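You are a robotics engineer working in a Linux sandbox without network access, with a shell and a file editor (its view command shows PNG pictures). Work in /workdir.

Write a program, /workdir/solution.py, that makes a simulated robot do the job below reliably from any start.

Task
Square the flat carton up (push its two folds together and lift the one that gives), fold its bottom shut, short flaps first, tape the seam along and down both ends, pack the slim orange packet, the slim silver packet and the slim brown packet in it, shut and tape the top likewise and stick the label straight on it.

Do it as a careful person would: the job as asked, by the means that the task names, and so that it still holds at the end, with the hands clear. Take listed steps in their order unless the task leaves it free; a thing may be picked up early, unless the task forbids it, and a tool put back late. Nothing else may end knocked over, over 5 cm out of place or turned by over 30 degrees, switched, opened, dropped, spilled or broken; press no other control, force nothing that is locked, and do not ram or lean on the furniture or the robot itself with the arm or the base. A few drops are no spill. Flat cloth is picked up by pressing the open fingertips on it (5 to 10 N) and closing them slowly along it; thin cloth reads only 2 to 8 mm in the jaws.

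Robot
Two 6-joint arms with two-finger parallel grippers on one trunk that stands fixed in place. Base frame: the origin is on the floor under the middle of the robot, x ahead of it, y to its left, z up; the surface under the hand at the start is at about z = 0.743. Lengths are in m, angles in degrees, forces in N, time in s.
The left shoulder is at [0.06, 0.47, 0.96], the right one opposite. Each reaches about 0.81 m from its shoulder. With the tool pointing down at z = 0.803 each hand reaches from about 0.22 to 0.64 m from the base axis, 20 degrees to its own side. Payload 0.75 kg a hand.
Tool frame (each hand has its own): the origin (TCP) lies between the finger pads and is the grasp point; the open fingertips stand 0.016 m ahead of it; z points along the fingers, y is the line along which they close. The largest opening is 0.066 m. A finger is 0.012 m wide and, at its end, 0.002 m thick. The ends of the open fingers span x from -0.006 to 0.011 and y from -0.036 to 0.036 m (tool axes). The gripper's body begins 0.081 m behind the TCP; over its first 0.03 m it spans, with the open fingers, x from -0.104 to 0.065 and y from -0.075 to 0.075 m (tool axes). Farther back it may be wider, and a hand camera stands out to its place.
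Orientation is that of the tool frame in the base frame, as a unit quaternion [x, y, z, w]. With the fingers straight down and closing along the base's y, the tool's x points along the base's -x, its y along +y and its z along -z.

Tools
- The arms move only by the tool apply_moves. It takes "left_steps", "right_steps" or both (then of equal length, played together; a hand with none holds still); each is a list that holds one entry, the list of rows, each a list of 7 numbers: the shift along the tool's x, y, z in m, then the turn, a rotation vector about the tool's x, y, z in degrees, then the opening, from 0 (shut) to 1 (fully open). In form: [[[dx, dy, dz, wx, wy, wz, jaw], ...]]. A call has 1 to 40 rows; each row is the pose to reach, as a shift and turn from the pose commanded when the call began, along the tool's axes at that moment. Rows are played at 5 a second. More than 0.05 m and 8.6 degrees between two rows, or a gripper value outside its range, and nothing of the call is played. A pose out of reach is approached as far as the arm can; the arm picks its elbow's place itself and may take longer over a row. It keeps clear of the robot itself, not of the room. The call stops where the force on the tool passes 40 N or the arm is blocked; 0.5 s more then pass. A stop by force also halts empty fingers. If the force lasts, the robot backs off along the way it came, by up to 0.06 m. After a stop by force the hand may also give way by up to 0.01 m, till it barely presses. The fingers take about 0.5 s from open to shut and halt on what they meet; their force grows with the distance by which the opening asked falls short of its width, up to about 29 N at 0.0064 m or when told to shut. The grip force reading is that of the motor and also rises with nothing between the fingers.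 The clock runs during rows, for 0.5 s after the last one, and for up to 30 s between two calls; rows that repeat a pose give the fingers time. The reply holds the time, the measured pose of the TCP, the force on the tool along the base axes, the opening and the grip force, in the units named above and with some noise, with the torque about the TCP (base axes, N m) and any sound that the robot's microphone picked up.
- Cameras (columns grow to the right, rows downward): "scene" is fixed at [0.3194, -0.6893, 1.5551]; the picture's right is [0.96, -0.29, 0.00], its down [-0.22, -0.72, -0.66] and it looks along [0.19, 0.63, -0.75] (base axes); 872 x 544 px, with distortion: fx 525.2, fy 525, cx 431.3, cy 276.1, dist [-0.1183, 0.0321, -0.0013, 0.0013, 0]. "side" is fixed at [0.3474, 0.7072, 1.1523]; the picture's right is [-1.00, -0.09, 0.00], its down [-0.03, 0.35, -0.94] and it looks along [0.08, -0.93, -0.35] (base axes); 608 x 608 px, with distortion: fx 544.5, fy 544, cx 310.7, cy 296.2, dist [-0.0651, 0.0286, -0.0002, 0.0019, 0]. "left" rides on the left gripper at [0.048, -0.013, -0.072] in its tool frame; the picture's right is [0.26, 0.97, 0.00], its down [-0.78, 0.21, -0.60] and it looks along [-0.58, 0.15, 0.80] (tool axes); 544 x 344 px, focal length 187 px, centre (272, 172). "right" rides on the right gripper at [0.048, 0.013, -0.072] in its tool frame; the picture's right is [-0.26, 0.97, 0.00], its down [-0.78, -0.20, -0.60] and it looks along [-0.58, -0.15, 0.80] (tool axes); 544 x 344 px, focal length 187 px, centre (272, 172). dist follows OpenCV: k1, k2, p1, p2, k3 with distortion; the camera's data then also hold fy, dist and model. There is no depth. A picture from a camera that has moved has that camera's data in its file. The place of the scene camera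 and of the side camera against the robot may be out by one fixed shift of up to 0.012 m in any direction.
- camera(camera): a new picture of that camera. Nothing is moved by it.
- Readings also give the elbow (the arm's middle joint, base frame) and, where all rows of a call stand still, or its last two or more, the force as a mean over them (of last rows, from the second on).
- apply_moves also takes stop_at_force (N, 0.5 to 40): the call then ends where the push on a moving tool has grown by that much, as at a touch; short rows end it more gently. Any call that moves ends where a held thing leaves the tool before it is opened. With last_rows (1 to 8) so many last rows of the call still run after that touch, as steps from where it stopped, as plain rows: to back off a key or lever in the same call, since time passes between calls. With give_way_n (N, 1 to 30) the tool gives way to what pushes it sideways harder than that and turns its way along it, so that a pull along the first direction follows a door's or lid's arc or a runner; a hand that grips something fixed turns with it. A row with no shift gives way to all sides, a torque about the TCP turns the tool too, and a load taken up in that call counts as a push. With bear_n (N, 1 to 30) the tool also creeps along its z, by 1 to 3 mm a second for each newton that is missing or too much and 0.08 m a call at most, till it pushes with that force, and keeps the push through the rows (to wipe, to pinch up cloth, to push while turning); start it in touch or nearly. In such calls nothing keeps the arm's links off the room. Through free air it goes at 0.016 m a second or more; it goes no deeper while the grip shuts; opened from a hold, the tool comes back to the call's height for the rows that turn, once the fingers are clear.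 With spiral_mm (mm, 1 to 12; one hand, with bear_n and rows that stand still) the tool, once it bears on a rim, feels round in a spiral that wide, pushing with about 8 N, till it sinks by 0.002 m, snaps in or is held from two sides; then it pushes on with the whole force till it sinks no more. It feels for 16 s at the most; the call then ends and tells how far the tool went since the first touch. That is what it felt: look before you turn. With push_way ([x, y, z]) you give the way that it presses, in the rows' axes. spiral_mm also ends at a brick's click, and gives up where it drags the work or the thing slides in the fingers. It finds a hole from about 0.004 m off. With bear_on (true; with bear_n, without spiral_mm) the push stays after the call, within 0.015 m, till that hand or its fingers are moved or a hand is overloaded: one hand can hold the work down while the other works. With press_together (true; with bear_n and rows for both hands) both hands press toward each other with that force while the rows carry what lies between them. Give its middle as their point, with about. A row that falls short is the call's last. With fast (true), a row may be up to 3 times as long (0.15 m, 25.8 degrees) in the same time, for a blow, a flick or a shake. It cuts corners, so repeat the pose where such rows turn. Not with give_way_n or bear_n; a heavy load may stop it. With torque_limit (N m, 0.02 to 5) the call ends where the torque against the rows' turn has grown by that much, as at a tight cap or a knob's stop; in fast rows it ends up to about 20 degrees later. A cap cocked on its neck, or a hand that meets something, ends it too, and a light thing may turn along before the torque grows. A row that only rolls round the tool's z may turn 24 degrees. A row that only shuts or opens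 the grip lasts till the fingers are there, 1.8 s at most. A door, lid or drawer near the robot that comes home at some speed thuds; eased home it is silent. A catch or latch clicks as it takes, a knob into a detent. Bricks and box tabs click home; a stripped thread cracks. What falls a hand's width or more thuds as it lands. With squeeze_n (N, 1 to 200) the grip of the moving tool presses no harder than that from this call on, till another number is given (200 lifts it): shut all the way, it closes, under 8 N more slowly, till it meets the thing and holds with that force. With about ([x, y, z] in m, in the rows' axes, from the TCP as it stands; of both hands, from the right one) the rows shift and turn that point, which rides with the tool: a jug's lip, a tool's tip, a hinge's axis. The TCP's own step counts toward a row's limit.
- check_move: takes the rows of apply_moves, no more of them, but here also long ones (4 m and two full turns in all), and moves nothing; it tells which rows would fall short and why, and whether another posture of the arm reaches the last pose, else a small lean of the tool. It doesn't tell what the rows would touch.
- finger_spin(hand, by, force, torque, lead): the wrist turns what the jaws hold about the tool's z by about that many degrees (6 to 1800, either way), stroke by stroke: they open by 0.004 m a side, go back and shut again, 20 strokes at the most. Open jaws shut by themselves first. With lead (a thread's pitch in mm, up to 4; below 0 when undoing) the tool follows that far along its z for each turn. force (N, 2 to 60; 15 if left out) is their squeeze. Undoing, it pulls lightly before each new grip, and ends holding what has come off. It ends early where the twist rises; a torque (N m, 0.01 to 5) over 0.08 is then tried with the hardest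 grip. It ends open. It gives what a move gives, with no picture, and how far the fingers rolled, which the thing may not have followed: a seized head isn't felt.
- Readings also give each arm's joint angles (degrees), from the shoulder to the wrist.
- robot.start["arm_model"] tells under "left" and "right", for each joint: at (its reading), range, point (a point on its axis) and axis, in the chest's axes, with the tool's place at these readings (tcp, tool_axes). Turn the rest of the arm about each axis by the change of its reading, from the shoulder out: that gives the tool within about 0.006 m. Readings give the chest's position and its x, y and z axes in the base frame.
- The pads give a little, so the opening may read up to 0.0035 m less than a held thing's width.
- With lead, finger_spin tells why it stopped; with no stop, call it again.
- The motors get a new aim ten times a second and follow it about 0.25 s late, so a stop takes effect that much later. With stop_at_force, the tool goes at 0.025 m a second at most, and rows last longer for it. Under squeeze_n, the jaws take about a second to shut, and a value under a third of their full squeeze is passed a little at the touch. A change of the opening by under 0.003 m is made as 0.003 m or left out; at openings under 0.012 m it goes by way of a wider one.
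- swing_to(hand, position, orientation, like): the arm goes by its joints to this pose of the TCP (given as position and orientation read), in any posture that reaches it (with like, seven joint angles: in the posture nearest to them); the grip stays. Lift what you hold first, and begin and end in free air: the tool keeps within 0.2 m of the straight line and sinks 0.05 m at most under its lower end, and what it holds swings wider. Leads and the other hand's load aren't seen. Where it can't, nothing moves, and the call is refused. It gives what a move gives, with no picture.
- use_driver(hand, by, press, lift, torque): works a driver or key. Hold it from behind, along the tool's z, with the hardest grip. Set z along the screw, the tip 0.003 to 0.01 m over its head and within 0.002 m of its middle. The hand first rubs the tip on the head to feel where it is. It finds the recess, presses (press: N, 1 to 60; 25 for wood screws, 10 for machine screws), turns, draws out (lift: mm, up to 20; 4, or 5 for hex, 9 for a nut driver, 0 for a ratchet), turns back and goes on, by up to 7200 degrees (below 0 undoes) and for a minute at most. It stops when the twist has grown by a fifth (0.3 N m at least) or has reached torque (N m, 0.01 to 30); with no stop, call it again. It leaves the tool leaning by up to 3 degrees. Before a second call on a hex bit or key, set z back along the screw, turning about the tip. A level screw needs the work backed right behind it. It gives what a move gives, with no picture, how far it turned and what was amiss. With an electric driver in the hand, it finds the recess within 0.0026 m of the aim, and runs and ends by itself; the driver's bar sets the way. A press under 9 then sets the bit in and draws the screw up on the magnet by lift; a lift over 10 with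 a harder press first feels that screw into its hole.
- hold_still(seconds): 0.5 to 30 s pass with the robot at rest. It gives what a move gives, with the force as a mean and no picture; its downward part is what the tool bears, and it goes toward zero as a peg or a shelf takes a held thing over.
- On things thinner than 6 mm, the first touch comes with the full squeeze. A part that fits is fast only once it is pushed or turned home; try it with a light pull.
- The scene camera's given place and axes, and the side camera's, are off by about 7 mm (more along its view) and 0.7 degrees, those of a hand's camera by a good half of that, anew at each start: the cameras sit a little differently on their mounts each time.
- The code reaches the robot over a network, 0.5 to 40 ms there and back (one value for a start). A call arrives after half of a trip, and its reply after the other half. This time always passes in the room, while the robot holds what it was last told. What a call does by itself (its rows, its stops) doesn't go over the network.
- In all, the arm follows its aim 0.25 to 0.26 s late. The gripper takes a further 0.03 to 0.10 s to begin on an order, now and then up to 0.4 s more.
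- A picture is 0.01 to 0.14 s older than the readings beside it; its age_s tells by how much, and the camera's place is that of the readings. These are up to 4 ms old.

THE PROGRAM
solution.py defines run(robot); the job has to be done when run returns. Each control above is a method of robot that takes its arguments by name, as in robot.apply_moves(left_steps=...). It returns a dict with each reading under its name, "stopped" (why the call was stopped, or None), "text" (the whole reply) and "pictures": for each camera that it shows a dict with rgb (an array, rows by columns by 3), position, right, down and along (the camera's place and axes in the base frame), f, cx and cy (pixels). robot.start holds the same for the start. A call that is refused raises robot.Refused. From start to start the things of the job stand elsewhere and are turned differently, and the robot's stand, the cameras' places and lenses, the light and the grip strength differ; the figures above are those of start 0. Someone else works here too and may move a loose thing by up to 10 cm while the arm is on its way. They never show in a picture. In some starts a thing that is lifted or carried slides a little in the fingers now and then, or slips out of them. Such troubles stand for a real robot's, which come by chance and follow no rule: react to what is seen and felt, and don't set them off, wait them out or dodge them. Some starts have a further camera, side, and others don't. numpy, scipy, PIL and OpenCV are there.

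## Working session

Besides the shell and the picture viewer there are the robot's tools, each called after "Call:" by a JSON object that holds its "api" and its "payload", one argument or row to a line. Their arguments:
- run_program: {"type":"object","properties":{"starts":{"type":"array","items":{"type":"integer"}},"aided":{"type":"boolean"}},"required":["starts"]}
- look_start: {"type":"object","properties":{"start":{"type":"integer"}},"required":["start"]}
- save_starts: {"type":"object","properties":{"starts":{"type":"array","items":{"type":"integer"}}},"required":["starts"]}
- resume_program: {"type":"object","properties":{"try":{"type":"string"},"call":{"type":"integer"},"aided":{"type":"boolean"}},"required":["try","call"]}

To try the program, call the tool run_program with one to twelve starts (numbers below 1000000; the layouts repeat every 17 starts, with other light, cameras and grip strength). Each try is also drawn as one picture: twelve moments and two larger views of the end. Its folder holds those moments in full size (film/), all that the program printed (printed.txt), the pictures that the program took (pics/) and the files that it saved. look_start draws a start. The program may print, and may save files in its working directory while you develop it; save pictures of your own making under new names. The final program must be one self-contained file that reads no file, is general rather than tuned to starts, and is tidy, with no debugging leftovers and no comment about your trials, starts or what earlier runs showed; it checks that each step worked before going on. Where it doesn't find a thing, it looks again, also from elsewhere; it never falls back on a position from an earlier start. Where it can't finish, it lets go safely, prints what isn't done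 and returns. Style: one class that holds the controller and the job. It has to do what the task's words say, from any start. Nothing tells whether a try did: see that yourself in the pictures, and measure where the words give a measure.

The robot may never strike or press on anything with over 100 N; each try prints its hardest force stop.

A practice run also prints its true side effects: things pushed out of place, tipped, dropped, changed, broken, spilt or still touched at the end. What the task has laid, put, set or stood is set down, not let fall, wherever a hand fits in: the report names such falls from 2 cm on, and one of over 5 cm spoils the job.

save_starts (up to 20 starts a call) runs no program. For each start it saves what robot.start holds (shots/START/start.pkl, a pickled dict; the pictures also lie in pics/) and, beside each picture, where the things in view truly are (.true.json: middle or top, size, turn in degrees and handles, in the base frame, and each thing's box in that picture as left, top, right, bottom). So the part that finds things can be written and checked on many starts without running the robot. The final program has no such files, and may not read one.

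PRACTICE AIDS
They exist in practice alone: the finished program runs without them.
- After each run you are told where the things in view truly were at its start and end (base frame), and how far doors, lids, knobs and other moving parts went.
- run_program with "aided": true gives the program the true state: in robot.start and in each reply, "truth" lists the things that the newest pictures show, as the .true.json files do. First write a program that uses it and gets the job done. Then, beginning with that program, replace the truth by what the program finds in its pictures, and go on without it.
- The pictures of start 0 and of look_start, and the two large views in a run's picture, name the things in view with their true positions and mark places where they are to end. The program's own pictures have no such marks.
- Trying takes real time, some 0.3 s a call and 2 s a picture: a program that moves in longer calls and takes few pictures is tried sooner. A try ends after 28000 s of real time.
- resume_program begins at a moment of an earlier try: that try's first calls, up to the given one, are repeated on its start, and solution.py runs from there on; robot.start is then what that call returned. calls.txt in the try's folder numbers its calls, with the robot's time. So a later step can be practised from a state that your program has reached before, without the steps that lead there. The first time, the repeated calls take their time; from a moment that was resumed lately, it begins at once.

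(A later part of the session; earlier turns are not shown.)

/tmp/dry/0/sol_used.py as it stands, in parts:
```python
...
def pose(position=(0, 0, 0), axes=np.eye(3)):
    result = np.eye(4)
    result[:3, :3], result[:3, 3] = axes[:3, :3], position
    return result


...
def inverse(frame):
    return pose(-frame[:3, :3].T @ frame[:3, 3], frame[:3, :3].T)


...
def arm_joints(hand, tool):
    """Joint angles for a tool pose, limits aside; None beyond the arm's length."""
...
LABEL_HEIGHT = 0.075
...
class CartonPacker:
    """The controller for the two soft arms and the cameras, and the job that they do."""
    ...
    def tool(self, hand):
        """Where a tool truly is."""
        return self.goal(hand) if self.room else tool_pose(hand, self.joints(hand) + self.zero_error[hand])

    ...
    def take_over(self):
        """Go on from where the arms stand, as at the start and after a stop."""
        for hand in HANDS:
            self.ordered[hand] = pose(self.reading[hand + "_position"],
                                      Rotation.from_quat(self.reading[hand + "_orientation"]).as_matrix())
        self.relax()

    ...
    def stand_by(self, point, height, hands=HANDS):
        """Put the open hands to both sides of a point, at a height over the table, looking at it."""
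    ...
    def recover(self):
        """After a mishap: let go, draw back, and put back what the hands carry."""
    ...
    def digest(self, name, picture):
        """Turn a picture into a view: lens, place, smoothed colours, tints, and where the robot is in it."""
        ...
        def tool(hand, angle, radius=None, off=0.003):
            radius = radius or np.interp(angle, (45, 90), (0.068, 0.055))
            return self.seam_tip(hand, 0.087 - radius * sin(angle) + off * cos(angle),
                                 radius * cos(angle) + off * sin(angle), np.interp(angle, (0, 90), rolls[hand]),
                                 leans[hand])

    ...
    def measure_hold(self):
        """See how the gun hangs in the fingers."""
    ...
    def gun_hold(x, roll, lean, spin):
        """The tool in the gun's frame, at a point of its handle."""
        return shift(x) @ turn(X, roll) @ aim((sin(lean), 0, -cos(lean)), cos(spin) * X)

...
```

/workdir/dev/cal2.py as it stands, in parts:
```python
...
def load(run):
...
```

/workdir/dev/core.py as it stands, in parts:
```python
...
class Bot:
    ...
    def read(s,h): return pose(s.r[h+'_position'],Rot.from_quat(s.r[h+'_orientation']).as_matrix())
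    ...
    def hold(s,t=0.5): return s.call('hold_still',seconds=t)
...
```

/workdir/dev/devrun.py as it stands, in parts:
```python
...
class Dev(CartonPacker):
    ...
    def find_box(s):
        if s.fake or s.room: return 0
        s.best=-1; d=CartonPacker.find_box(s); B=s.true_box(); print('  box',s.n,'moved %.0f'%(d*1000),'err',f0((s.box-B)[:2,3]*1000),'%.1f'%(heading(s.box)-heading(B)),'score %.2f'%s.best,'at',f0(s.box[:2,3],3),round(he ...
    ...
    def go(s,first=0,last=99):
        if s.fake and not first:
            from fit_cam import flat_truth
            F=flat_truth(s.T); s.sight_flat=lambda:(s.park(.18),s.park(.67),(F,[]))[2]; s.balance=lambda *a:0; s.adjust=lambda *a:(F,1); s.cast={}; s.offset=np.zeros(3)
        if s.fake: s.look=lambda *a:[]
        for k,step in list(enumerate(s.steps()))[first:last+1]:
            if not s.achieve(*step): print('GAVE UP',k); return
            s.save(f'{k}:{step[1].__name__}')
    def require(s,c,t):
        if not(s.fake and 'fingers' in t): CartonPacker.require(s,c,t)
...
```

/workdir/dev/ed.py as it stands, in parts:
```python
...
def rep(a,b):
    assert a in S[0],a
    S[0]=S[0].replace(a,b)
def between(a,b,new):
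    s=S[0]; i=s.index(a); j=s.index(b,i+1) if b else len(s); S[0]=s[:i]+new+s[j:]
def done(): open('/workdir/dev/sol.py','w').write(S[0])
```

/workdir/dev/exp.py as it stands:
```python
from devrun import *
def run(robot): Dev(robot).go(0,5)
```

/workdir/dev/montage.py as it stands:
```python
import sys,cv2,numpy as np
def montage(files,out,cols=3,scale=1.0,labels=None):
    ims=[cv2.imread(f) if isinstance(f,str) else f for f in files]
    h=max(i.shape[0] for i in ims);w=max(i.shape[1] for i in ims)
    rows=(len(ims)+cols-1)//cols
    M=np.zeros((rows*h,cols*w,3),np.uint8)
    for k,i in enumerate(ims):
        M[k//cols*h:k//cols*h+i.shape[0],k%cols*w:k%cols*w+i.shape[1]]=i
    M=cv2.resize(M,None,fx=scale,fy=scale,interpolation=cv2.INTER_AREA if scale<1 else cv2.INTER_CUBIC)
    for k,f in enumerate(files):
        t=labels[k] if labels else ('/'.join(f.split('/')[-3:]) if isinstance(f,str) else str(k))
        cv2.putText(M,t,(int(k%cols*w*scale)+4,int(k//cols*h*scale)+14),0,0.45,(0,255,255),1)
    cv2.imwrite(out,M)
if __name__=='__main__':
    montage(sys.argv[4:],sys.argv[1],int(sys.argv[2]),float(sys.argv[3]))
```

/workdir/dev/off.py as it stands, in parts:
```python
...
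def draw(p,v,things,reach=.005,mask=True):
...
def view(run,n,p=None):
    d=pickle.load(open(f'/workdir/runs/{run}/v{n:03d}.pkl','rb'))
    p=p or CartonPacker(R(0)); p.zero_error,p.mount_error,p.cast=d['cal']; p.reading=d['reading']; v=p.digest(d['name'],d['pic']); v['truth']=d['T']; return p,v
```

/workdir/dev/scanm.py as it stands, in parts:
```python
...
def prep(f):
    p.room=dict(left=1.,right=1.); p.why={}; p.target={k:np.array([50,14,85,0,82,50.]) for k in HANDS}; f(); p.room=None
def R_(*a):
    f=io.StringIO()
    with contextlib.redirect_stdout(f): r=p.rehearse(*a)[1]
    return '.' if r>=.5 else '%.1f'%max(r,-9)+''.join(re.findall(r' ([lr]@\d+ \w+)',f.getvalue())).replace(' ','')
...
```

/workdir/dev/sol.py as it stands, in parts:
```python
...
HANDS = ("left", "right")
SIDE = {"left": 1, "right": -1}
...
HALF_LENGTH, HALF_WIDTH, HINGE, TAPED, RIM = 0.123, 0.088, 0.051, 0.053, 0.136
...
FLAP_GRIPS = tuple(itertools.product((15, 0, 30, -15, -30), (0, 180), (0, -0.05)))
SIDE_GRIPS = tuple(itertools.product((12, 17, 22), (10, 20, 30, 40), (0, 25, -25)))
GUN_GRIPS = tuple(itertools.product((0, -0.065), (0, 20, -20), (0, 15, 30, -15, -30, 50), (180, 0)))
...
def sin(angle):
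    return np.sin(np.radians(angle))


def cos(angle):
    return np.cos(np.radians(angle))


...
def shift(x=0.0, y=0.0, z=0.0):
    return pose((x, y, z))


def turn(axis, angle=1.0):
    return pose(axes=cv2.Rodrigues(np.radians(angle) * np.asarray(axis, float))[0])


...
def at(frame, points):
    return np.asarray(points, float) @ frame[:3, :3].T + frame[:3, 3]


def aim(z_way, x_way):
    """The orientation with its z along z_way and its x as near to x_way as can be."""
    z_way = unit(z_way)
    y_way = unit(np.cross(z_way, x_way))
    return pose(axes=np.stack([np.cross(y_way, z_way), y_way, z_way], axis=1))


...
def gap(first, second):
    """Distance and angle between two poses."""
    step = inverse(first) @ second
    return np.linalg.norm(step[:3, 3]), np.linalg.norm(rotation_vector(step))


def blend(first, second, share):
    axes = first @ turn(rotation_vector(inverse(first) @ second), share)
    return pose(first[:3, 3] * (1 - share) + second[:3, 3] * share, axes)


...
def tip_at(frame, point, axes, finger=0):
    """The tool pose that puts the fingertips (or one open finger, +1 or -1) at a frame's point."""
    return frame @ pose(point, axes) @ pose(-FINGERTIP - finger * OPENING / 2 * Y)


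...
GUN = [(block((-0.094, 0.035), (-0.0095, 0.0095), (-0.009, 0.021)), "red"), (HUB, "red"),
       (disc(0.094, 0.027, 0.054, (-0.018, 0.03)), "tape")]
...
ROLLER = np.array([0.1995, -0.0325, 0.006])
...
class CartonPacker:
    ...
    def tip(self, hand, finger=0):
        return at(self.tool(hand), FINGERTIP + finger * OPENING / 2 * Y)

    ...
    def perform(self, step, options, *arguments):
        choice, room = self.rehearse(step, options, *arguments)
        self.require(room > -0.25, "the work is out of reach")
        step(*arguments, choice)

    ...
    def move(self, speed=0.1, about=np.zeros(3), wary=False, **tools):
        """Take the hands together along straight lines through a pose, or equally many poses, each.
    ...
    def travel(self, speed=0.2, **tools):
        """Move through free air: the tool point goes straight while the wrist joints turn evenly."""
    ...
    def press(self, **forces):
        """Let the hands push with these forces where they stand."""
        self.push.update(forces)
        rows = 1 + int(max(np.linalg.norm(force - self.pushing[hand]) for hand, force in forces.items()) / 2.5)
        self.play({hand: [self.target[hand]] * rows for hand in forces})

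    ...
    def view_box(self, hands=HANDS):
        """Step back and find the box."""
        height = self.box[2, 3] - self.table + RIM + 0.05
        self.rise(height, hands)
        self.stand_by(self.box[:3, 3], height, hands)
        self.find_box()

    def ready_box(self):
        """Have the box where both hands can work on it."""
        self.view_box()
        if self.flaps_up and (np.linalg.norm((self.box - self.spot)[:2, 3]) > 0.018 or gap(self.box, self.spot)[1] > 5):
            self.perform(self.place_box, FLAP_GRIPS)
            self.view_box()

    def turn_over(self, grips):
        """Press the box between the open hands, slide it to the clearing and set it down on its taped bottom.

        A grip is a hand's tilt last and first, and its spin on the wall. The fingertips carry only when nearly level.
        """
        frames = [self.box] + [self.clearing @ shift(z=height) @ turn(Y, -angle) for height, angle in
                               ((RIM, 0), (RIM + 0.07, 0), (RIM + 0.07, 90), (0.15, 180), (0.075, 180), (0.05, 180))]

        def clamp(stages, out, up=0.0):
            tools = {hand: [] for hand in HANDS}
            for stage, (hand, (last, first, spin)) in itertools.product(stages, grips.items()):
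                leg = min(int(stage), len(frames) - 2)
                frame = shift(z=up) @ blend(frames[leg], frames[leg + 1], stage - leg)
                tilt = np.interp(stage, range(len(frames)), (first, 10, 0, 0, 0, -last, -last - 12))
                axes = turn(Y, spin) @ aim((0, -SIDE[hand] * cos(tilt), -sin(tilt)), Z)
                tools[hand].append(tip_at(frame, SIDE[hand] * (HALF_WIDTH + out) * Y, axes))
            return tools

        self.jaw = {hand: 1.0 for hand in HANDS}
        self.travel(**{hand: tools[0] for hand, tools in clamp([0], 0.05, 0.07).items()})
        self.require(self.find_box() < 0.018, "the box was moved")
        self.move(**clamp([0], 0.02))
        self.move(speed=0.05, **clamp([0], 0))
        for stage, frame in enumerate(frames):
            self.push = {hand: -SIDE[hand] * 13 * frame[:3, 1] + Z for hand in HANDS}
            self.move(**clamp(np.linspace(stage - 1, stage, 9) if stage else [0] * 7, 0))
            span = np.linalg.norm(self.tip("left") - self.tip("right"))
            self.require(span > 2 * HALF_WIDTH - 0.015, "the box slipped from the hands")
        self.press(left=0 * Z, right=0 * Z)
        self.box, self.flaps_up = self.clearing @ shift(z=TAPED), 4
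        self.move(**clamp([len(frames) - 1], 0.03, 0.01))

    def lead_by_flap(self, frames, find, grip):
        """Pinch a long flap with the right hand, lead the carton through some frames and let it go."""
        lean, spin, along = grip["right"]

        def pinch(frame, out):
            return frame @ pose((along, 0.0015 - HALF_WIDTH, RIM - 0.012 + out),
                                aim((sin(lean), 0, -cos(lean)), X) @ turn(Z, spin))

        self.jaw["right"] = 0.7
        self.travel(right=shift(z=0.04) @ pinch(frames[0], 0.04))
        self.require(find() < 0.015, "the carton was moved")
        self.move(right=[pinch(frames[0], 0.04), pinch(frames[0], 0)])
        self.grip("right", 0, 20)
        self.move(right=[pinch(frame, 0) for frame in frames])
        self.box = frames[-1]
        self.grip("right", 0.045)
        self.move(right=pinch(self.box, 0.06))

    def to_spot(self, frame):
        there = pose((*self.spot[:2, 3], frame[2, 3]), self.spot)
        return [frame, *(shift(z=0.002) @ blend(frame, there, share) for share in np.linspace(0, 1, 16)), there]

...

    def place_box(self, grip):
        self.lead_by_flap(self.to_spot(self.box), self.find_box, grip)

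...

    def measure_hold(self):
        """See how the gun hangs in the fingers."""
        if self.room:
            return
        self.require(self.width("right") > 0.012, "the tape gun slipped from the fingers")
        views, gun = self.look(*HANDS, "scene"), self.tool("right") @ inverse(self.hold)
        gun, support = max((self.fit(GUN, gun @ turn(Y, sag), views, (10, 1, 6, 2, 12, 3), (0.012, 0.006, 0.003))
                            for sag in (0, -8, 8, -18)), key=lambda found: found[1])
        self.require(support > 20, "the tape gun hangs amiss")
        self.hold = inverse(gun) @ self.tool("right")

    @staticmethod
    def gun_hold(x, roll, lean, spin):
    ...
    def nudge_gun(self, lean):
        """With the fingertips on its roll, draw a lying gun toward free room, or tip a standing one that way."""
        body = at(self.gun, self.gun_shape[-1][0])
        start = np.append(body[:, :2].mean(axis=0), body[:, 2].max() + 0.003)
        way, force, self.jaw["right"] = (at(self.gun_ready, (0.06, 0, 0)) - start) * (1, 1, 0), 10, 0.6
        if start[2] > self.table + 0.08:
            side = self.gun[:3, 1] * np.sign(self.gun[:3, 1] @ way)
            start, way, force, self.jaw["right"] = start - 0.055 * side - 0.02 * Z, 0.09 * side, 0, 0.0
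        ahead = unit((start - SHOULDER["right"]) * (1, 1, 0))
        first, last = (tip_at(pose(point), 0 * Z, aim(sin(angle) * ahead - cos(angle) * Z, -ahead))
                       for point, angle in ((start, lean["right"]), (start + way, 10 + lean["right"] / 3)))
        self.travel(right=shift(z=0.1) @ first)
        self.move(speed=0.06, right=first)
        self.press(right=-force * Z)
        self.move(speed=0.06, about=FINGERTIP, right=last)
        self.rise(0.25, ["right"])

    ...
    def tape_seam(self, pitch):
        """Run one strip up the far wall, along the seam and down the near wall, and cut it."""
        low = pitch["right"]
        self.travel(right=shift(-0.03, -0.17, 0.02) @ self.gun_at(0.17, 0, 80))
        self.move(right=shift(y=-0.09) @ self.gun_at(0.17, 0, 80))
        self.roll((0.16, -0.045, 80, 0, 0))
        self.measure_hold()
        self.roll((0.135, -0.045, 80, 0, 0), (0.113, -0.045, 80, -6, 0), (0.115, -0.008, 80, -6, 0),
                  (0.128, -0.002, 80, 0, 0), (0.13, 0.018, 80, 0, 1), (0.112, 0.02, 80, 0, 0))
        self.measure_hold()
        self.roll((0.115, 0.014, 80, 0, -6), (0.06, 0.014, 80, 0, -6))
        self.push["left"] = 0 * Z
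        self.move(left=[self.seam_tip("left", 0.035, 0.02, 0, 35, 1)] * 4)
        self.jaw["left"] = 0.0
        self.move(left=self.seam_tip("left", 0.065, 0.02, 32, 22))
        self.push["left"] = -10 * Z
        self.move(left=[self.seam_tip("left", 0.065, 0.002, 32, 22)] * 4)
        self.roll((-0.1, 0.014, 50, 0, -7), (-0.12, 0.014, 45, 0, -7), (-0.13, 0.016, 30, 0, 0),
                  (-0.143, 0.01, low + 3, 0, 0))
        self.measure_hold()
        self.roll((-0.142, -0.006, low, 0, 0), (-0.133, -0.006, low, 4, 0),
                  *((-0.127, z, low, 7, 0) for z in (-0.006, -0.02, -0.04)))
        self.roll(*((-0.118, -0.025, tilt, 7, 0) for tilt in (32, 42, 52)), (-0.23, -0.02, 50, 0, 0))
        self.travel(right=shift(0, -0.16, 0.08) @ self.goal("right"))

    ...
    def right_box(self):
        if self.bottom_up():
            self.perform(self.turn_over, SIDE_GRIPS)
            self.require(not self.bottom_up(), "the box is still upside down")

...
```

Call:
{"api": "run_program", "payload": {
  "starts": [56,59],
  "aided": true
}}

```text
start 56: the program ran to its end; ended at 469 s after 277 calls; force stops 0; side effects: none; picture: runs/088_start56/film.png
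truly, at the start (base frame, m): flat carton middle [0.457, -0.124, 0.747], turned -85.0 degrees; slim orange packet middle [0.35, 0.216, 0.757], turned -79.0 degrees; flat carton inside top [0.413, -0.128, 0.834], turned -85.0 degrees; slim silver packet middle [0.438, 0.185, 0.757], turned -96.0 degrees; slim brown packet middle [0.529, 0.214, 0.757], turned -84.0 degrees; label middle [0.615, 0.118, 0.821], turned -95.0 degrees; flat carton left bottom flap middle [0.365, -0.097, 0.754], turned to 0.0 degrees (shut 90.0, open 0.0); flat carton front bottom flap middle [0.364, -0.132, 0.747], turned to 0.0 degrees (shut 90.0, open 0.0); flat carton left wall middle [0.454, -0.089, 0.754], turned to 2.0 degrees (shut 90.0, open 0.0); label feeder middle [0.64, 0.116, 0.783], turned -95.0 degrees; flat carton back bottom flap middle [0.378, -0.301, 0.757], turned to 0.0 degrees (shut 90.0, open 0.0); flat carton left top flap middle [0.544, -0.082, 0.754], turned to 0.0 degrees (shut 90.0, open 0.0); flat carton front top flap middle [0.551, -0.117, 0.747], turned to 0.0 degrees (shut 90.0, open 0.0); flat carton back wall middle [0.471, -0.294, 0.757], turned to 178.0 degrees (shut 90.0, open 0.0); flat carton right bottom flap middle [0.384, -0.336, 0.75], turned to -0.0 degrees (shut 90.0, open 0.0); flat carton right wall middle [0.474, -0.329, 0.75], turned to 2.0 degrees (shut 90.0, open 0.0)
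truly, at the end (base frame, m): flat carton middle [0.477, -0.01, 0.882], turned 153.0 degrees; slim orange packet middle [0.35, 0.216, 0.757], turned -79.0 degrees; flat carton inside top [0.438, -0.087, 0.927], turned 153.0 degrees; slim silver packet middle [0.438, 0.185, 0.757], turned -96.0 degrees; slim brown packet middle [0.529, 0.214, 0.757], turned -84.0 degrees; label middle [0.615, 0.118, 0.821], turned -95.0 degrees; flat carton left bottom flap middle [0.506, -0.12, 0.926], turned to 93.9 degrees (shut 90.0, open 0.0); flat carton right bottom flap middle [0.364, -0.052, 0.929], turned to 90.0 degrees (shut 90.0, open 0.0); flat carton left wall middle [0.544, -0.141, 0.882], turned to 87.8 degrees (shut 90.0, open 0.0); flat carton right wall middle [0.327, -0.031, 0.882], turned to 87.8 degrees (shut 90.0, open 0.0); flat carton back bottom flap middle [0.413, -0.123, 0.933], turned to 90.2 degrees (shut 90.0, open 0.0); flat carton front bottom flap middle [0.458, -0.048, 0.933], turned to 90.3 degrees (shut 90.0, open 0.0); flat carton back wall middle [0.393, -0.162, 0.882], turned to 92.2 degrees (shut 90.0, open 0.0); flat carton left top flap middle [0.544, -0.141, 0.792], turned to 0.0 degrees (shut 90.0, open 0.0); flat carton right top flap middle [0.327, -0.031, 0.792], turned to -0.0 degrees (shut 90.0, open 0.0); red tape gun middle [0.483, -0.415, 0.775], turned 53.0 degrees
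truly, parts that move: flat carton left bottom flap turns from 90 (shut) to 0 (open) degrees: 0 at the start, 0 to 154.6 on the way, 93.9 at the end; flat carton front bottom flap turns from 90 (shut) to 0 (open) degrees: 0 at the start, 0 to 90.3 on the way, 90.3 at the end; flat carton left wall turns from 90 (shut) to 0 (open) degrees: 2 at the start, 2 to 135 on the way, 87.8 at the end; flat carton back bottom flap turns from 90 (shut) to 0 (open) degrees: 0 at the start, -0.3 to 90.3 on the way, 90.2 at the end; flat carton left top flap turns from 90 (shut) to 0 (open) degrees: 0 at the start, 0 to 0 on the way, 0 at the end; flat carton front top flap turns from 90 (shut) to 0 (open) degrees: 0 at the start, 0 to 4.9 on the way, 0.3 at the end; flat carton back wall turns from 90 (shut) to 0 (open) degrees: 178 at the start, 45 to 178 on the way, 92.2 at the end; flat carton right bottom flap turns from 90 (shut) to 0 (open) degrees: -0 at the start, -0 to 147.4 on the way, 90 at the end

start 59: the program ran to its end; ended at 471 s after 277 calls; force stops 0; side effects: none; picture: runs/088_start59/film.png
truly, at the start (base frame, m): slim orange packet middle [0.384, 0.264, 0.759], turned 113.0 degrees; flat carton inside top [0.443, -0.067, 0.836], turned -92.0 degrees; slim silver packet middle [0.478, 0.184, 0.759], turned -93.0 degrees; slim brown packet middle [0.554, 0.149, 0.759], turned -89.0 degrees; label middle [0.691, 0.171, 0.822], turned -122.0 degrees; flat carton left bottom flap middle [0.399, -0.031, 0.756], turned to 0.0 degrees (shut 90.0, open 0.0); flat carton front bottom flap middle [0.394, -0.066, 0.749], turned to 0.0 degrees (shut 90.0, open 0.0); flat carton back bottom flap middle [0.388, -0.235, 0.759],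 turned to 0.0 degrees (shut 90.0, open 0.0); flat carton left wall middle [0.488, -0.033, 0.756], turned to 2.0 degrees (shut 90.0, open 0.0); flat carton right bottom flap middle [0.391, -0.271, 0.752], turned to -0.0 degrees (shut 90.0, open 0.0); flat carton back wall middle [0.482, -0.238, 0.759], turned to 178.0 degrees (shut 90.0, open 0.0); flat carton right wall middle [0.481, -0.274, 0.752], turned to 2.0 degrees (shut 90.0, open 0.0); flat carton left top flap middle [0.578, -0.036, 0.756], turned to 0.0 degrees (shut 90.0, open 0.0); flat carton front top flap middle [0.581, -0.071, 0.749], turned to 0.0 degrees (shut 90.0, open 0.0); flat carton back top flap middle [0.576, -0.241, 0.759], turned to 0.0 degrees (shut 90.0, open 0.0)
truly, at the end (base frame, m): flat carton middle [0.468, -0.006, 0.884], turned 151.0 degrees; slim orange packet middle [0.384, 0.264, 0.759], turned 113.0 degrees; flat carton inside top [0.427, -0.083, 0.928], turned 151.0 degrees; slim silver packet middle [0.478, 0.184, 0.759], turned -93.0 degrees; slim brown packet middle [0.554, 0.149, 0.759], turned -89.0 degrees; label middle [0.691, 0.171, 0.822], turned -122.0 degrees; flat carton right bottom flap middle [0.359, -0.045, 0.93], turned to 90.7 degrees (shut 90.0, open 0.0); flat carton left bottom flap middle [0.496, -0.121, 0.93], turned to 90.9 degrees (shut 90.0, open 0.0); flat carton right wall middle [0.32, -0.025, 0.884], turned to 90.7 degrees (shut 90.0, open 0.0); flat carton left wall middle [0.535, -0.141, 0.884], turned to 90.7 degrees (shut 90.0, open 0.0); flat carton front bottom flap middle [0.447, -0.044, 0.934], turned to 90.3 degrees (shut 90.0, open 0.0); flat carton back bottom flap middle [0.408, -0.122, 0.934], turned to 90.2 degrees (shut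 90.0, open 0.0); flat carton back wall middle [0.387, -0.16, 0.884], turned to 89.3 degrees (shut 90.0, open 0.0); flat carton right top flap middle [0.321, -0.025, 0.794], turned to -0.0 degrees (shut 90.0, open 0.0); flat carton left top flap middle [0.535, -0.141, 0.794], turned to 0.0 degrees (shut 90.0, open 0.0); red tape gun middle [0.48, -0.416, 0.776], turned 52.0 degrees
truly, parts that move: flat carton left bottom flap turns from 90 (shut) to 0 (open) degrees: 0 at the start, 0 to 149.8 on the way, 90.9 at the end; flat carton front bottom flap turns from 90 (shut) to 0 (open) degrees: 0 at the start, 0 to 90.3 on the way, 90.3 at the end; flat carton back bottom flap turns from 90 (shut) to 0 (open) degrees: 0 at the start, -0.7 to 90.3 on the way, 90.2 at the end; flat carton left wall turns from 90 (shut) to 0 (open) degrees: 2 at the start, 2 to 135 on the way, 90.7 at the end; flat carton right bottom flap turns from 90 (shut) to 0 (open) degrees: -0 at the start, -0 to 148.8 on the way, 90.7 at the end; flat carton back wall turns from 90 (shut) to 0 (open) degrees: 178 at the start, 45 to 178 on the way, 89.3 at the end; flat carton right wall turns from 90 (shut) to 0 (open) degrees: 2 at the start, 2 to 135 on the way, 90.7 at the end; flat carton left top flap turns from 90 (shut) to 0 (open) degrees: 0 at the start, 0 to 0 on the way, 0 at the end
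```

```bash
cd /workdir/dev; sed -n '/CK .* 4:/,$p' ../runs/088_start56/out.txt | cut -c1-170; grep -h "> tape_seam" ../runs/08[2-8]*/out.txt | sort | uniq -c | sort -k1nr | head -30; grep -n "def measure_hold" -A8 devrun.py | cut -c1-300
```

```text
CK 139 4:stand_carton t 255.7 c 0.470,-0.006,0.882 y156 t90 w88 b0,-0,1,0 t0,-0,1,-0
  gun 149 moved 172 err 1,1 0.1 score 0.81,0.27,0.29,0.25 343 tilt 0
  > slide_gun [(0, 0, 0, 180), (0, 0, 0, 180)] room 1.0 1.0
  > slide_gun [(0, 0, 0, 180), (0, 0, 0, 180)] room 1.0 1.0
  > slide_gun [(0, 0, 0, 180), (0, 0, 0, 180)] room 1.0 1.0
  gun 152 moved 1 err 1,1 -0.1 score 0.70 143 tilt 0
  box 167 moved 1 err -4,4 -1.3 score 0.63 at 0.423,-0.079 -25
  > fold_short_flaps [0, 0] room 1.0 1.0
  box 171 moved 1 err -3,3 -2.3 score 0.46 at 0.424,-0.080 -26
  box 186 moved 4 err -3,2 -0.8 score 0.40 at 0.421,-0.080 -26
  > fold_long_flaps [0, 0] room 1.0 1.0
  box 190 moved 1 err -5,2 -0.5 score 0.35 at 0.420,-0.080 -26
  box 206 moved 7 err -5,3 -0.8 score 0.51 at 0.426,-0.080 -28
  gun 209 moved 2 err 2,0 -0.1 score 0.73 116 tilt 0
  hold 218 -1,0,-5 sag 50 roller err 3,-1,-4 rot 0.9,0.9,-0.3 n 104
  > tape_seam [12, 12] room 1.0 1.0
  hold 224 -7,-0,-3 sag 47 roller err 2,1,3 rot -0.8,-1.5,0.2 n 137
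  hold 233 -8,0,-3 sag 48 roller err 3,0,2 rot -0.9,-1.1,0.1 n 118
  hold 245 -7,1,-4 sag 48 roller err 2,2,3 rot 0.7,-0.7,0.2 n 103
   >> 252 roll:1247 move heard: snap
  box 267 moved 1 err -3,4 -0.5 score 0.71 at 0.427,-0.081 -27
  tape 277 #################################################
CK 277 5:seal t 468.7 c 0.477,-0.010,0.882 y153 t90 w88 b94,90,90,90 t0,-0,0,2
     12   > tape_seam [12, 12] room 1.0 1.0
      9   > tape_seam [12, 20] room 1.0 1.0
      1   > tape_seam [12, 24] room 1.0 1.0
85:    def measure_hold(s):
86-        if s.room or s.fake: return
87-        s.support=0; CartonPacker.measure_hold(s); G=s.held_gun(); M=s.tool('right')@inverse(s.hold)
88-        print('  hold',s.n,f0(s.hold[:3,3]*1000),'sag %.0f'%np.degrees(np.arctan2(s.hold[0,2],-s.hold[2,2])),'roller err',f0((at(inverse(G)@M,ROLLER)-ROLLER)*1000),'rot',f0(rotation_vector(inverse(G)@M),1),'n',s.support)
89-    def roll(s,*st):
90-        for x in st:
91-            CartonPacker.roll(s,x)
92-            if not(s.room or s.fake): print('    roller',x,f0(at(inverse(s.true_box()@shift(z=HINGE))@s.held_gun(),ROLLER)*1000),file=logf)
93-    cheat=False
```

```bash
cd /workdir/dev; cat ../runs/087_start56/pics/249_right.json | head -c 700; echo; ./py - <<'E' 2>/dev/null
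E
cat > t1.py <<'E'
import cv2,pickle
from montage import montage
a=[cv2.imread(f'/workdir/runs/087_start56/pics/{n}.png') for n in('242_right','249_right')]
a+=[pickle.load(open(f'/workdir/runs/088_start56/v{n}.pkl','rb'))['pic']['rgb'][:,:,::-1].copy() for n in(217,223)]
montage(a,'/workdir/v/m.png',2,1.)
E
./py t1.py; cat off.py | head -30
```

```text
{"position": [0.5048, -0.2241, 1.1232], "right": [-0.7454, 0.6626, -0.0729], "down": [0.1799, 0.3053, 0.9351], "along": [0.6418, 0.684, -0.3467], "f": 186.7, "cx": 272.0, "cy": 172.0, "age_s": 0.028}
"""offline helpers for sol.py on old (core2) pictures"""
import sys,glob,json,pickle,time; sys.path.insert(0,'/workdir/dev')
import tools; from fit_cam import flat_truth; from montage import montage
from sol import *
np.set_printoptions(precision=3,suppress=True,linewidth=200)
class R:
    def __init__(s,n): s.start=pickle.load(open(f'/workdir/shots/{n}/start.pkl','rb'))
def truth(n):
    T={}
    for f in glob.glob(f'/workdir/shots/{n}/pics/*.true.json'):
        for t in json.load(open(f))['things']: T[t['name']]=t
    return T
def oldview(p,f):
    c=tools.load(f); p.reading={**{h+'_joint angles':np.insert(c['q'][h],2,0) for h in HANDS},**{h+'_gripper_width':c['width'][h] for h in HANDS}}
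    v=p.digest(f.split('/')[-1].split('_')[1],c); v['truth']=c['truth']; return v
def draw(p,v,things,reach=.005,mask=True):
    im=v['rgb'][:,:,::-1].astype(np.uint8).copy(); e=p.eye(v)
    if mask: im[v['robot']]=im[v['robot']]//2+np.uint8([60,0,40])
    for shape,F in things:
        for c,_ in shape:
            for u in project(v,e,at(F,outline(c,at(inverse(F),e[:3,3]),.004)[0])):
                if abs(u).max()<1e4: cv2.circle(im,tuple(u.astype(int)),0,(255,0,0),-1)
        for u in edge_matches(v,e,shape,F,reach)[1] if reach>1e-4 else []: cv2.circle(im,tuple(u.astype(int)),1,(0,255,0),-1)
    return im
def view(run,n,p=None):
    d=pickle.load(open(f'/workdir/runs/{run}/v{n:03d}.pkl','rb'))
    p=p or CartonPacker(R(0)); p.zero_error,p.mount_error,p.cast=d['cal']; p.reading=d['reading']; v=p.digest(d['name'],d['pic']); v['truth']=d['T']; return p,v
```

View /workdir/v/m.png

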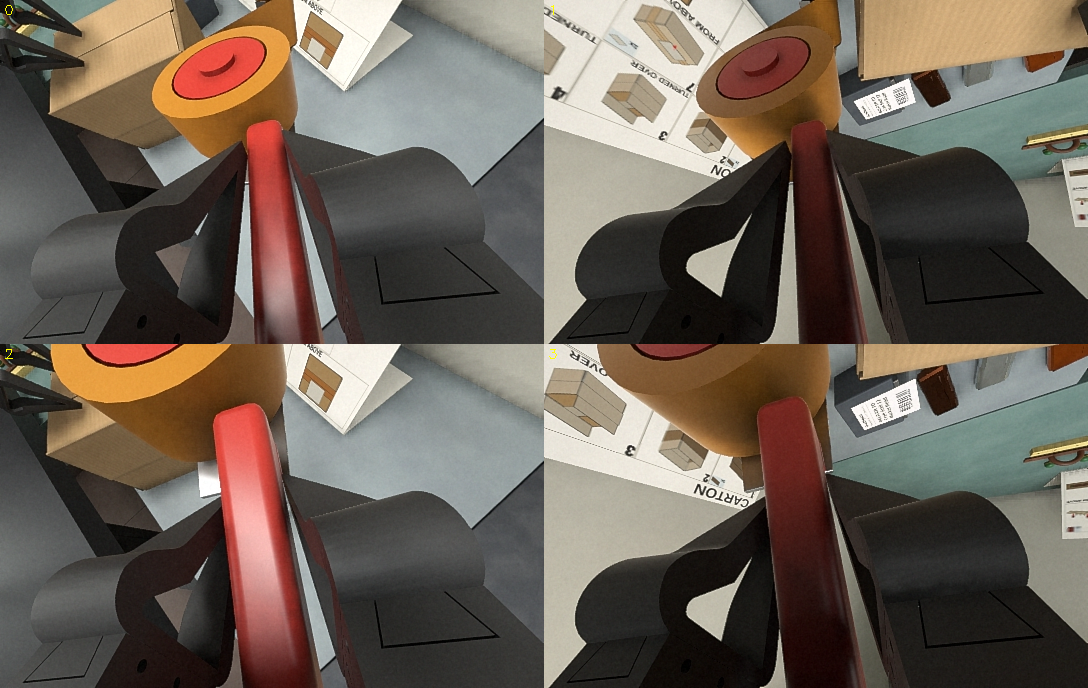

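```bash
cd /workdir/dev; cat > t1.py <<'E'
import glob,re,numpy as np
rows=[]
for f in sorted(glob.glob('/workdir/runs/0[6-9]*/out.txt')):
    if int(f.split('/')[-2][:3])<66: continue
    L=open(f).read().split('\n')
    for i,l in enumerate(L):
        if '> tape_seam' in l:
            h=[re.match(r'  hold \d+ (\S+) sag (\d+)',x) for x in L[i-1:i+6]]; h=[(m[1],int(m[2])) for m in h if m]
            rows.append((f.split('/')[-2],h,l[14:]))
print(len(rows))
for n,h,l in rows:
    if any(abs(s-49)>6 or max(abs(int(v)) for v in p.split(','))>11 for p,s in h) or 'room 1.0 1.0' not in l: print(n,h,l)
E
./py t1.py
```

```text
78
066_start16 [('0,1,0', 42), ('-2,0,2', 41), ('-3,0,1', 43), ('-3,1,4', 43)] [12, 12] room 1.0 1.0
070_start23 [('-13,0,12', 50), ('-4,1,3', 50), ('-5,1,3', 51), ('-6,1,4', 49)] [12, 12] room 1.0 1.0
070_start23 [('-13,-0,9', 49), ('-5,-0,2', 48), ('-5,1,1', 49), ('-7,2,-1', 48)] [12, 20] room 1.0 1.0
070_start26 [('-4,1,-4', 51), ('-3,1,-1', 51), ('-5,1,-2', 51), ('-4,1,-4', 56)] [12, 20] room 1.0 1.0
070_start27 [('10,1,-7', 56), ('-10,1,-7', 45), ('-16,-1,1', 45), ('-9,0,-1', 46)] [12, 12] room 1.0 1.0
071_start20 [('-3,-1,1', 50), ('-10,-1,-0', 52), ('-13,-1,1', 53), ('-13,-1,1', 51)] [12, 12] room 1.0 1.0
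071_start28 [('1,0,0', 37), ('1,-0,2', 36), ('-1,-0,1', 38), ('-3,0,3', 37)] [12, 24] room 1.0 1.0
071_start29 [('-1,1,-4', 40), ('-1,-0,-1', 38), ('-3,0,-1', 42), ('-3,2,-1', 41)] [12, 12] room 1.0 1.0
071_start29 [('-1,0,-2', 39), ('-1,0,1', 37), ('-3,1,1', 39), ('-3,1,1', 38)] [12, 20] room 1.0 1.0
072_start34 [('2,1,-2', 39), ('-0,2,-2', 37), ('-4,1,2', 36), ('-1,1,-0', 35)] [12, 12] room 1.0 1.0
072_start34 [('0,2,-1', 40), ('-1,1,-0', 38), ('-3,1,1', 38), ('-1,2,-1', 38)] [12, 24] room 1.0 1.0
072_start37 [('-1,1,-1', 39), ('-2,0,0', 40), ('-3,0,1', 41), ('-4,1,0', 40)] [12, 12] room 1.0 1.0
072_start37 [('-1,0,1', 41), ('-0,0,0', 39), ('-3,0,-0', 41), ('-2,1,-0', 41)] [12, 24] room 1.0 1.0
082_start44 [('-1,-0,2', 41), ('-1,0,3', 40), ('-3,1,3', 40), ('-2,1,4', 41)] [12, 12] room 1.0 1.0
```

```bash
cd /workdir/dev; cat >> off.py <<'E'
heading=lambda F:np.degrees(np.arctan2(F[1,0],F[0,0]))
def uviews(run,names,calrun,widths=(.066,.066)):
    """views of an unaided run's pictures, with the calibration of an aided run of the same start"""
    fs=sorted(glob.glob(f'/workdir/runs/{calrun}/v*.pkl'))[::-1]; on={}
    for f in fs:
        p,v=view(calrun,int(f[-7:-4]))
        if v['name'] in HANDS: on.setdefault(v['name'],v['on_tool'])
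        if len(on)==2: break
    pics={}; p.reading=dict(p.reading)
    for n in names:
        c=json.load(open(f'/workdir/runs/{run}/pics/{n}.json')); c['rgb']=cv2.imread(f'/workdir/runs/{run}/pics/{n}.png')[:,:,::-1]; pics[n]=c
    def setq(n):
        h=n.split('_')[1]; c=pics[n]
        if h in HANDS:
            T=pose(c['position'],Rotation.from_matrix(np.stack([c[k] for k in('right','down','along')],1)).as_matrix())
            p.reading[h+'_joint angles']=np.insert(arm_joints(h,T@inverse(on[h])),2,0); p.reading[h+'_gripper_width']=widths[HANDS.index(h)]
    for n in names: setq(n)
    return p,[(setq(n),p.digest(n.split('_')[1],pics[n]))[1] for n in names]
E
cat > t1.py <<'E'
from off import *
ims=[]; hold=CartonPacker.gun_hold(0,0,50,0)
for names in (['241_left','242_right','243_scene'],['248_left','249_right','250_scene'],['329_left','330_right','331_scene'],['477_left','478_right','479_scene'],['551_left','552_right','553_scene']):
    p,V=uviews('087_start56',names,'088_start56',(.066,.018)); p.look=lambda *a:V; p.hold=hold if names[0][:3]=='248' else CartonPacker.gun_hold(0,0,50,0); p.measure_hold(); hold=p.hold
    print(hold[:3,3]*1000,np.degrees(np.arctan2(hold[0,2],-hold[2,2])))
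    if len(ims)<2: ims.append(draw(p,V[1],[(GUN,p.tool('right')@inverse(hold))]))
montage(ims,'/workdir/v/m.png',2,1.)
E
./py t1.py
```

```text
[-1.561  0.343 19.925] 58.976475719787956
[-3.342  0.172 26.958] 67.34143223041828
[-2.222  0.086 -2.388] 48.24785416484198
[-1.778  0.399 -1.729] 51.6180438292301
[-2.326 -0.064 -4.092] 49.643083436839014
```

View /workdir/v/m.png

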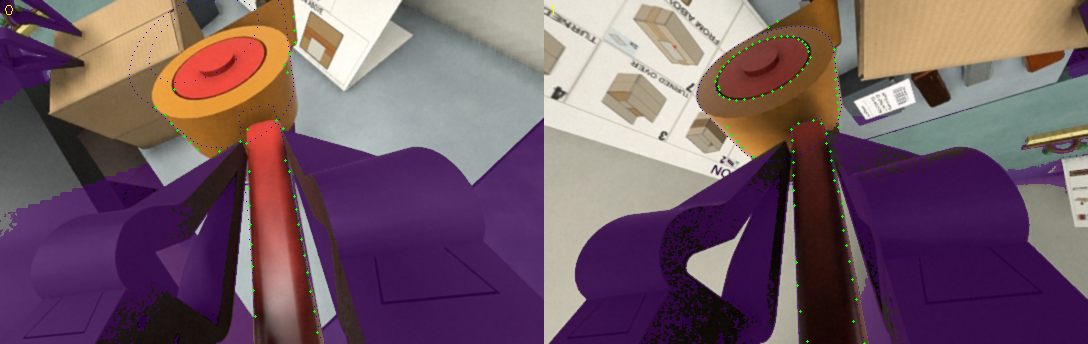

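```bash
cd /workdir/dev; cat > e1.py <<'E'
from ed import *
rep('''    def measure_hold(self):
        """See how the gun hangs in the fingers."""''','''    def measure_hold(self, droop=0.025):
        """See how the gun hangs in the fingers; its roller may hang lower than it should by so much."""''')
rep('''        self.require(support > 20, "the tape gun hangs amiss")
        self.hold = inverse(gun) @ self.tool("right")
''','''        self.hold = inverse(gun) @ self.tool("right")
        self.require(support > 20 and at(inverse(self.hold), ROLLER)[0] > 0.133 - droop, "the tape gun hangs amiss")
''')
rep('''(0.112, 0.02, 80, 0, 0))
        self.measure_hold()''','''(0.112, 0.02, 80, 0, 0))
        self.measure_hold(0.15)''')
rep('''(-0.143, 0.01, low + 3, 0, 0))
        self.measure_hold()''','''(-0.143, 0.01, low + 3, 0, 0))
        self.measure_hold(0.15)''')
rep('''            start, way, force, self.jaw["right"] = start - 0.055 * side - 0.02 * Z, 0.09 * side, 0, 0.0''',
'''            start, way, force, self.jaw["right"] = start + 0.005 * side - 0.003 * Z, 0.09 * side - 0.015 * Z, 6, 0.0''')
between('''    def ready_box(self):''','''    def lead_by_flap(''','''    def ready_box(self):
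        """Have the box where both hands can work on it."""
        self.view_box()
        if np.linalg.norm((self.box - self.spot)[:2, 3]) > 0.018 or gap(self.box, self.spot)[1] > 5:
            self.perform(*((self.lead_box, FLAP_GRIPS) if self.flaps_up else (self.slide_box, WALL_GRIPS)))
            self.view_box()

    def carry(self, frames, tilts, spins):
        """Press the box between the open hands and take it through some frames.

        Each hand has a tilt for every frame, and a spin on the wall. The fingertips carry only when nearly level.
        """
        def clamp(stages, out, up=0.0):
            tools = {hand: [] for hand in HANDS}
            for stage, hand in itertools.product(stages, HANDS):
                leg = min(int(stage), len(frames) - 2)
                frame = shift(z=up) @ blend(frames[leg], frames[leg + 1], stage - leg)
                tilt = np.interp(stage, range(len(frames)), tilts[hand])
                axes = turn(Y, spins[hand]) @ aim((0, -SIDE[hand] * cos(tilt), -sin(tilt)), Z)
                tools[hand].append(tip_at(frame, SIDE[hand] * (HALF_WIDTH + out) * Y, axes))
            return tools

        self.jaw = {hand: 1.0 for hand in HANDS}
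        self.travel(**{hand: tools[0] for hand, tools in clamp([0], 0.05, 0.07).items()})
        self.require(self.find_box() < 0.018, "the box was moved")
        self.move(**clamp([0], 0.02))
        self.move(speed=0.05, **clamp([0], 0))
        for stage, frame in enumerate(frames):
            self.push = {hand: -SIDE[hand] * 13 * frame[:3, 1] + Z for hand in HANDS}
            self.move(**clamp(np.linspace(stage - 1, stage, 9) if stage else [0] * 7, 0))
            span = np.linalg.norm(self.tip("left") - self.tip("right"))
            self.require(span > 2 * HALF_WIDTH - 0.015, "the box slipped from the hands")
        self.press(left=0 * Z, right=0 * Z)
        self.move(**clamp([len(frames) - 1], 0.03, 0.01))

    def slide_box(self, grips):
        """Slide the box to the work spot. A grip is a hand's tilt and its spin."""
        there = self.to_spot(self.box)[-1]
        self.carry([self.box, there], {hand: [tilt, tilt] for hand, (tilt, _) in grips.items()},
                   {hand: spin for hand, (_, spin) in grips.items()})
        self.box = there

    def turn_over(self, grips):
        """Slide the box to the clearing and set it down on its taped bottom.

        A grip is a hand's tilt last and first, and its spin.
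        """
        frames = [self.box] + [self.clearing @ shift(z=height) @ turn(Y, -angle) for height, angle in
                               ((RIM, 0), (RIM + 0.07, 0), (RIM + 0.07, 90), (0.15, 180), (0.075, 180), (0.05, 180))]
        self.carry(frames, {hand: (first, 10, 0, 0, 0, -last, -last - 12) for hand, (last, first, _) in grips.items()},
                   {hand: spin for hand, (_, _, spin) in grips.items()})
        self.box, self.flaps_up = self.clearing @ shift(z=TAPED), 4

''')
rep('''SIDE_GRIPS = tuple(''','''WALL_GRIPS = tuple(itertools.product((30, 40, 50), (0, 25, -25)))
TURNING_GRIPS = tuple(''')
rep('SIDE_GRIPS)','TURNING_GRIPS)')
done()
s=open('devrun.py').read()
s=s.replace("def measure_hold(s):","def measure_hold(s,*a):").replace("CartonPacker.measure_hold(s)","CartonPacker.measure_hold(s,*a)")
open('devrun.py','w').write(s)
E
./py e1.py; sed -i 's/def place_box/def lead_box/' sol.py; grep -n "place_box\|SIDE_GRIPS" *.py | grep -v "^sol_\|^core\|e1.py"; grep -c "def lead_by_flap" sol.py; cat ed.py; sed -n 215,232p ../runs/087_start59/calls.txt | tr '\n' ';'; cat scanm.py | head -30 | cut -c1-260
```

```text
exp_full.py:19:    p.perform(p.place_box,(20,10,30,0)); p.view_box(); p.save()
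exp_full.py:21:    p.perform(p.turn_over,SIDE_GRIPS); p.view_box(); p.save()
scan14.py:19:        if h==RIM: out+=[R_(p.place_box,FLAP_GRIPS),'|']
scan14.py:21:    out+=[R_(p.pack,PACKET_GRIPS[:12],'orange',1),R_(p.place_box,FLAP_GRIPS)]; p.packet=p.floor(); out+=[R_(p.shove,(0,180),1),R_(p.shove,(0,180),-1),R_(p.stick_label,(20,25,30))]
1
"""tiny edit helper: from ed import *; rep/between; done()"""
S=[open('/workdir/dev/sol.py').read()]
def rep(a,b):
    assert a in S[0],a
    S[0]=S[0].replace(a,b)
def between(a,b,new):
    s=S[0]; i=s.index(a); j=s.index(b,i+1) if b else len(s); S[0]=s[:i]+new+s[j:]
def done(): open('/workdir/dev/sol.py','w').write(S[0])
215 385.3 s apply_moves;216 388.5 s apply_moves;217 388.5 s camera;218 388.6 s camera;219 388.6 s camera;220 396.0 s apply_moves;221 397.5 s apply_moves;222 399.3 s apply_moves;223 400.5 s apply_moves;224 401.5 s apply_moves;225 402.7 s apply_moves;226 406.7 s apply_moves;227 407.5 s swing_to;228 408.2 s swing_to;229 409.0 s apply_moves;230 410.6 s apply_moves;231 410.6 s camera;232 410.6 s camera;from off import *
import devrun,io,contextlib,re
p=devrun.Dev(R(0)); p.table=.745; p.look=lambda *a:[]
def prep(f):
    p.room=dict(left=1.,right=1.); p.why={}; p.target={k:np.array([50,14,85,0,82,50.]) for k in HANDS}; f(); p.room=None
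def R_(*a):
    f=io.StringIO()
    with contextlib.redirect_stdout(f): r=p.rehearse(*a)[1]
    return '.' if r>=.5 else '%.1f'%max(r,-9)+''.join(re.findall(r' ([lr]@\d+ \w+)',f.getvalue())).replace(' ','')
if sys.argv[1]=='a':
  for x,y in itertools.product((.33,.42,.52),(-.19,-.07,.05)):
    out=[]
    for yaw in (-120,-105,-90,-70,-55):
        p.flat=pose((x,y,p.table),turn(Z,yaw)); p.skew=2; p.spot=pose((np.clip(x,.41,.425),-.08,p.table),turn(Z,-25)); prep(lambda:p.stand_by(at(p.flat,(.06,0,.03)),.25))
        o=R_(p.open_up,LEANS); p.skew=50; o+=' '+R_(p.square_up,LEANS); p.skew=88; p.flat=p.flat@shift(.05); o+=' '+R_(p.stand_up,FLAP_GRIPS); out.append(o)
    print(x,y,*out,sep=' | ',flush=True)
if sys.argv[1]=='b':
  p.gun_ready=pose((0.45,-0.47,p.table+GUN_HEIGHT),turn(Z,55))
  for x,y in itertools.product((.32,.45,.6),(-.64,-.5,-.36)):
    out=[]
    for yaw in (-35,-10,15,40):
        H=pose((x,y,p.table+GUN_HEIGHT),turn(Z,yaw)); prep(lambda:p.view_table('right')); p.lay_gun(H); o=R_(p.slide_gun,GUN_GRIPS,p.gun_ready); p.lay_gun(p.gun_ready); out.append(o+' '+R_(p.slide_gun,GUN_GRIPS,H))
    print(x,y,*out,sep=' | ',flush=True)
if sys.argv[1]=='c':
  p.box=pose((.42,-.085,p.table+TAPED),turn(Z,-25))
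  for x,y in itertools.product((.24,.3,.45,.58),(.14,.25,.36,.45)):
    out=[]
    for yaw in (-90,-60,-30,0,30,60):
        p.packet=pose((x,y,p.table),turn(Z,yaw)); prep(lambda:p.view_table('left')); out.append(R_(p.pack,PACKET_GRIPS,'orange',1))
    print(x,y,*out,sep=' | ',flush=True)
```

```bash
cd /workdir/dev; cat > ures.py <<'E'
from devrun import *
CASES=(('087_start59',230,'088_start59',5,5),('087_start56',241,'088_start56',5,5))
def run(robot):
    for run,n,cal,first,last in CASES:
        l=[l for l in open(f'/workdir/runs/{run}/calls.txt') if l.split()[0]==str(n)][0]
        if abs(float(l.split()[1])-robot.start['time_s'])<.16: break
    else: raise Exception('no case')
    ck=int([l for l in open(f'/workdir/runs/{cal}/out.txt') if l.startswith('CK')][-1].split()[1])
    s=Dev(robot,(cal,ck)); s.way_back={}; s.take_over(); s.recover(); s.tries=1; s.view_box(); s.go(first,last)
E
cp ures.py exp.py
cat >> scanm.py <<'E'
if sys.argv[1]=='e':
  p.spot=pose((.42,-.08,p.table),turn(Z,-25)); p.label=shift(.59,.145,p.table+LABEL_HEIGHT); p.obstacles['feeder']=(p.label@shift(0.015,0,-LABEL_HEIGHT/2),np.array([0.072,0.06,0.04]))
  for h,(x,y) in itertools.product((RIM,TAPED),((.42,-.08),(.37,-.05),(.37,-.13),(.47,-.13),(.46,-.04))):
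    out=[]
    for yaw in (-55,-41,-25,-10,10):
        p.box=pose((x,y,p.table+h),turn(Z,yaw)); prep(lambda:p.stand_by(p.box[:3,3],h+RIM+.05)); out.append(R_(p.slide_box,WALL_GRIPS))
    print(h,x,y,*out,sep=' | ',flush=True)
E
cd /tmp; /workdir/dev/py /workdir/dev/scanm.py e
```

```text
0.136 | 0.42 | -0.08 | -9.0l@989far | . | . | . | .
0.136 | 0.37 | -0.05 | 0.1l@989q3r@999q5 | . | . | . | .
0.136 | 0.37 | -0.13 | -9.0l@989far | . | . | . | .
0.136 | 0.47 | -0.13 | -9.0l@989far | -9.0l@989far | . | . | .
0.136 | 0.46 | -0.04 | -9.0l@989far | -9.0l@989far | . | . | .
0.053 | 0.42 | -0.08 | -9.0l@989far | -1.7l@995obst | -0.5l@991obst | -0.2l@995obst | -0.3l@995jump
0.053 | 0.37 | -0.05 | -1.7l@992obstr@991obst | -0.5l@995obstr@991obst | -0.2l@995obst | -0.2l@995obst | -0.7l@999obst
0.053 | 0.37 | -0.13 | -9.0l@989farr@991obst | -0.4l@995obstr@991obst | -0.2l@995obst | -0.2l@995obst | -0.7l@999obst
0.053 | 0.47 | -0.13 | -9.0l@989far | -9.0l@989far | -1.7l@991obst | -0.2l@995obst | -0.2l@995obst
0.053 | 0.46 | -0.04 | -9.0l@989far | -1.7l@995obst | -0.6l@992obst | -0.2l@995obst | -0.2l@995obst
```

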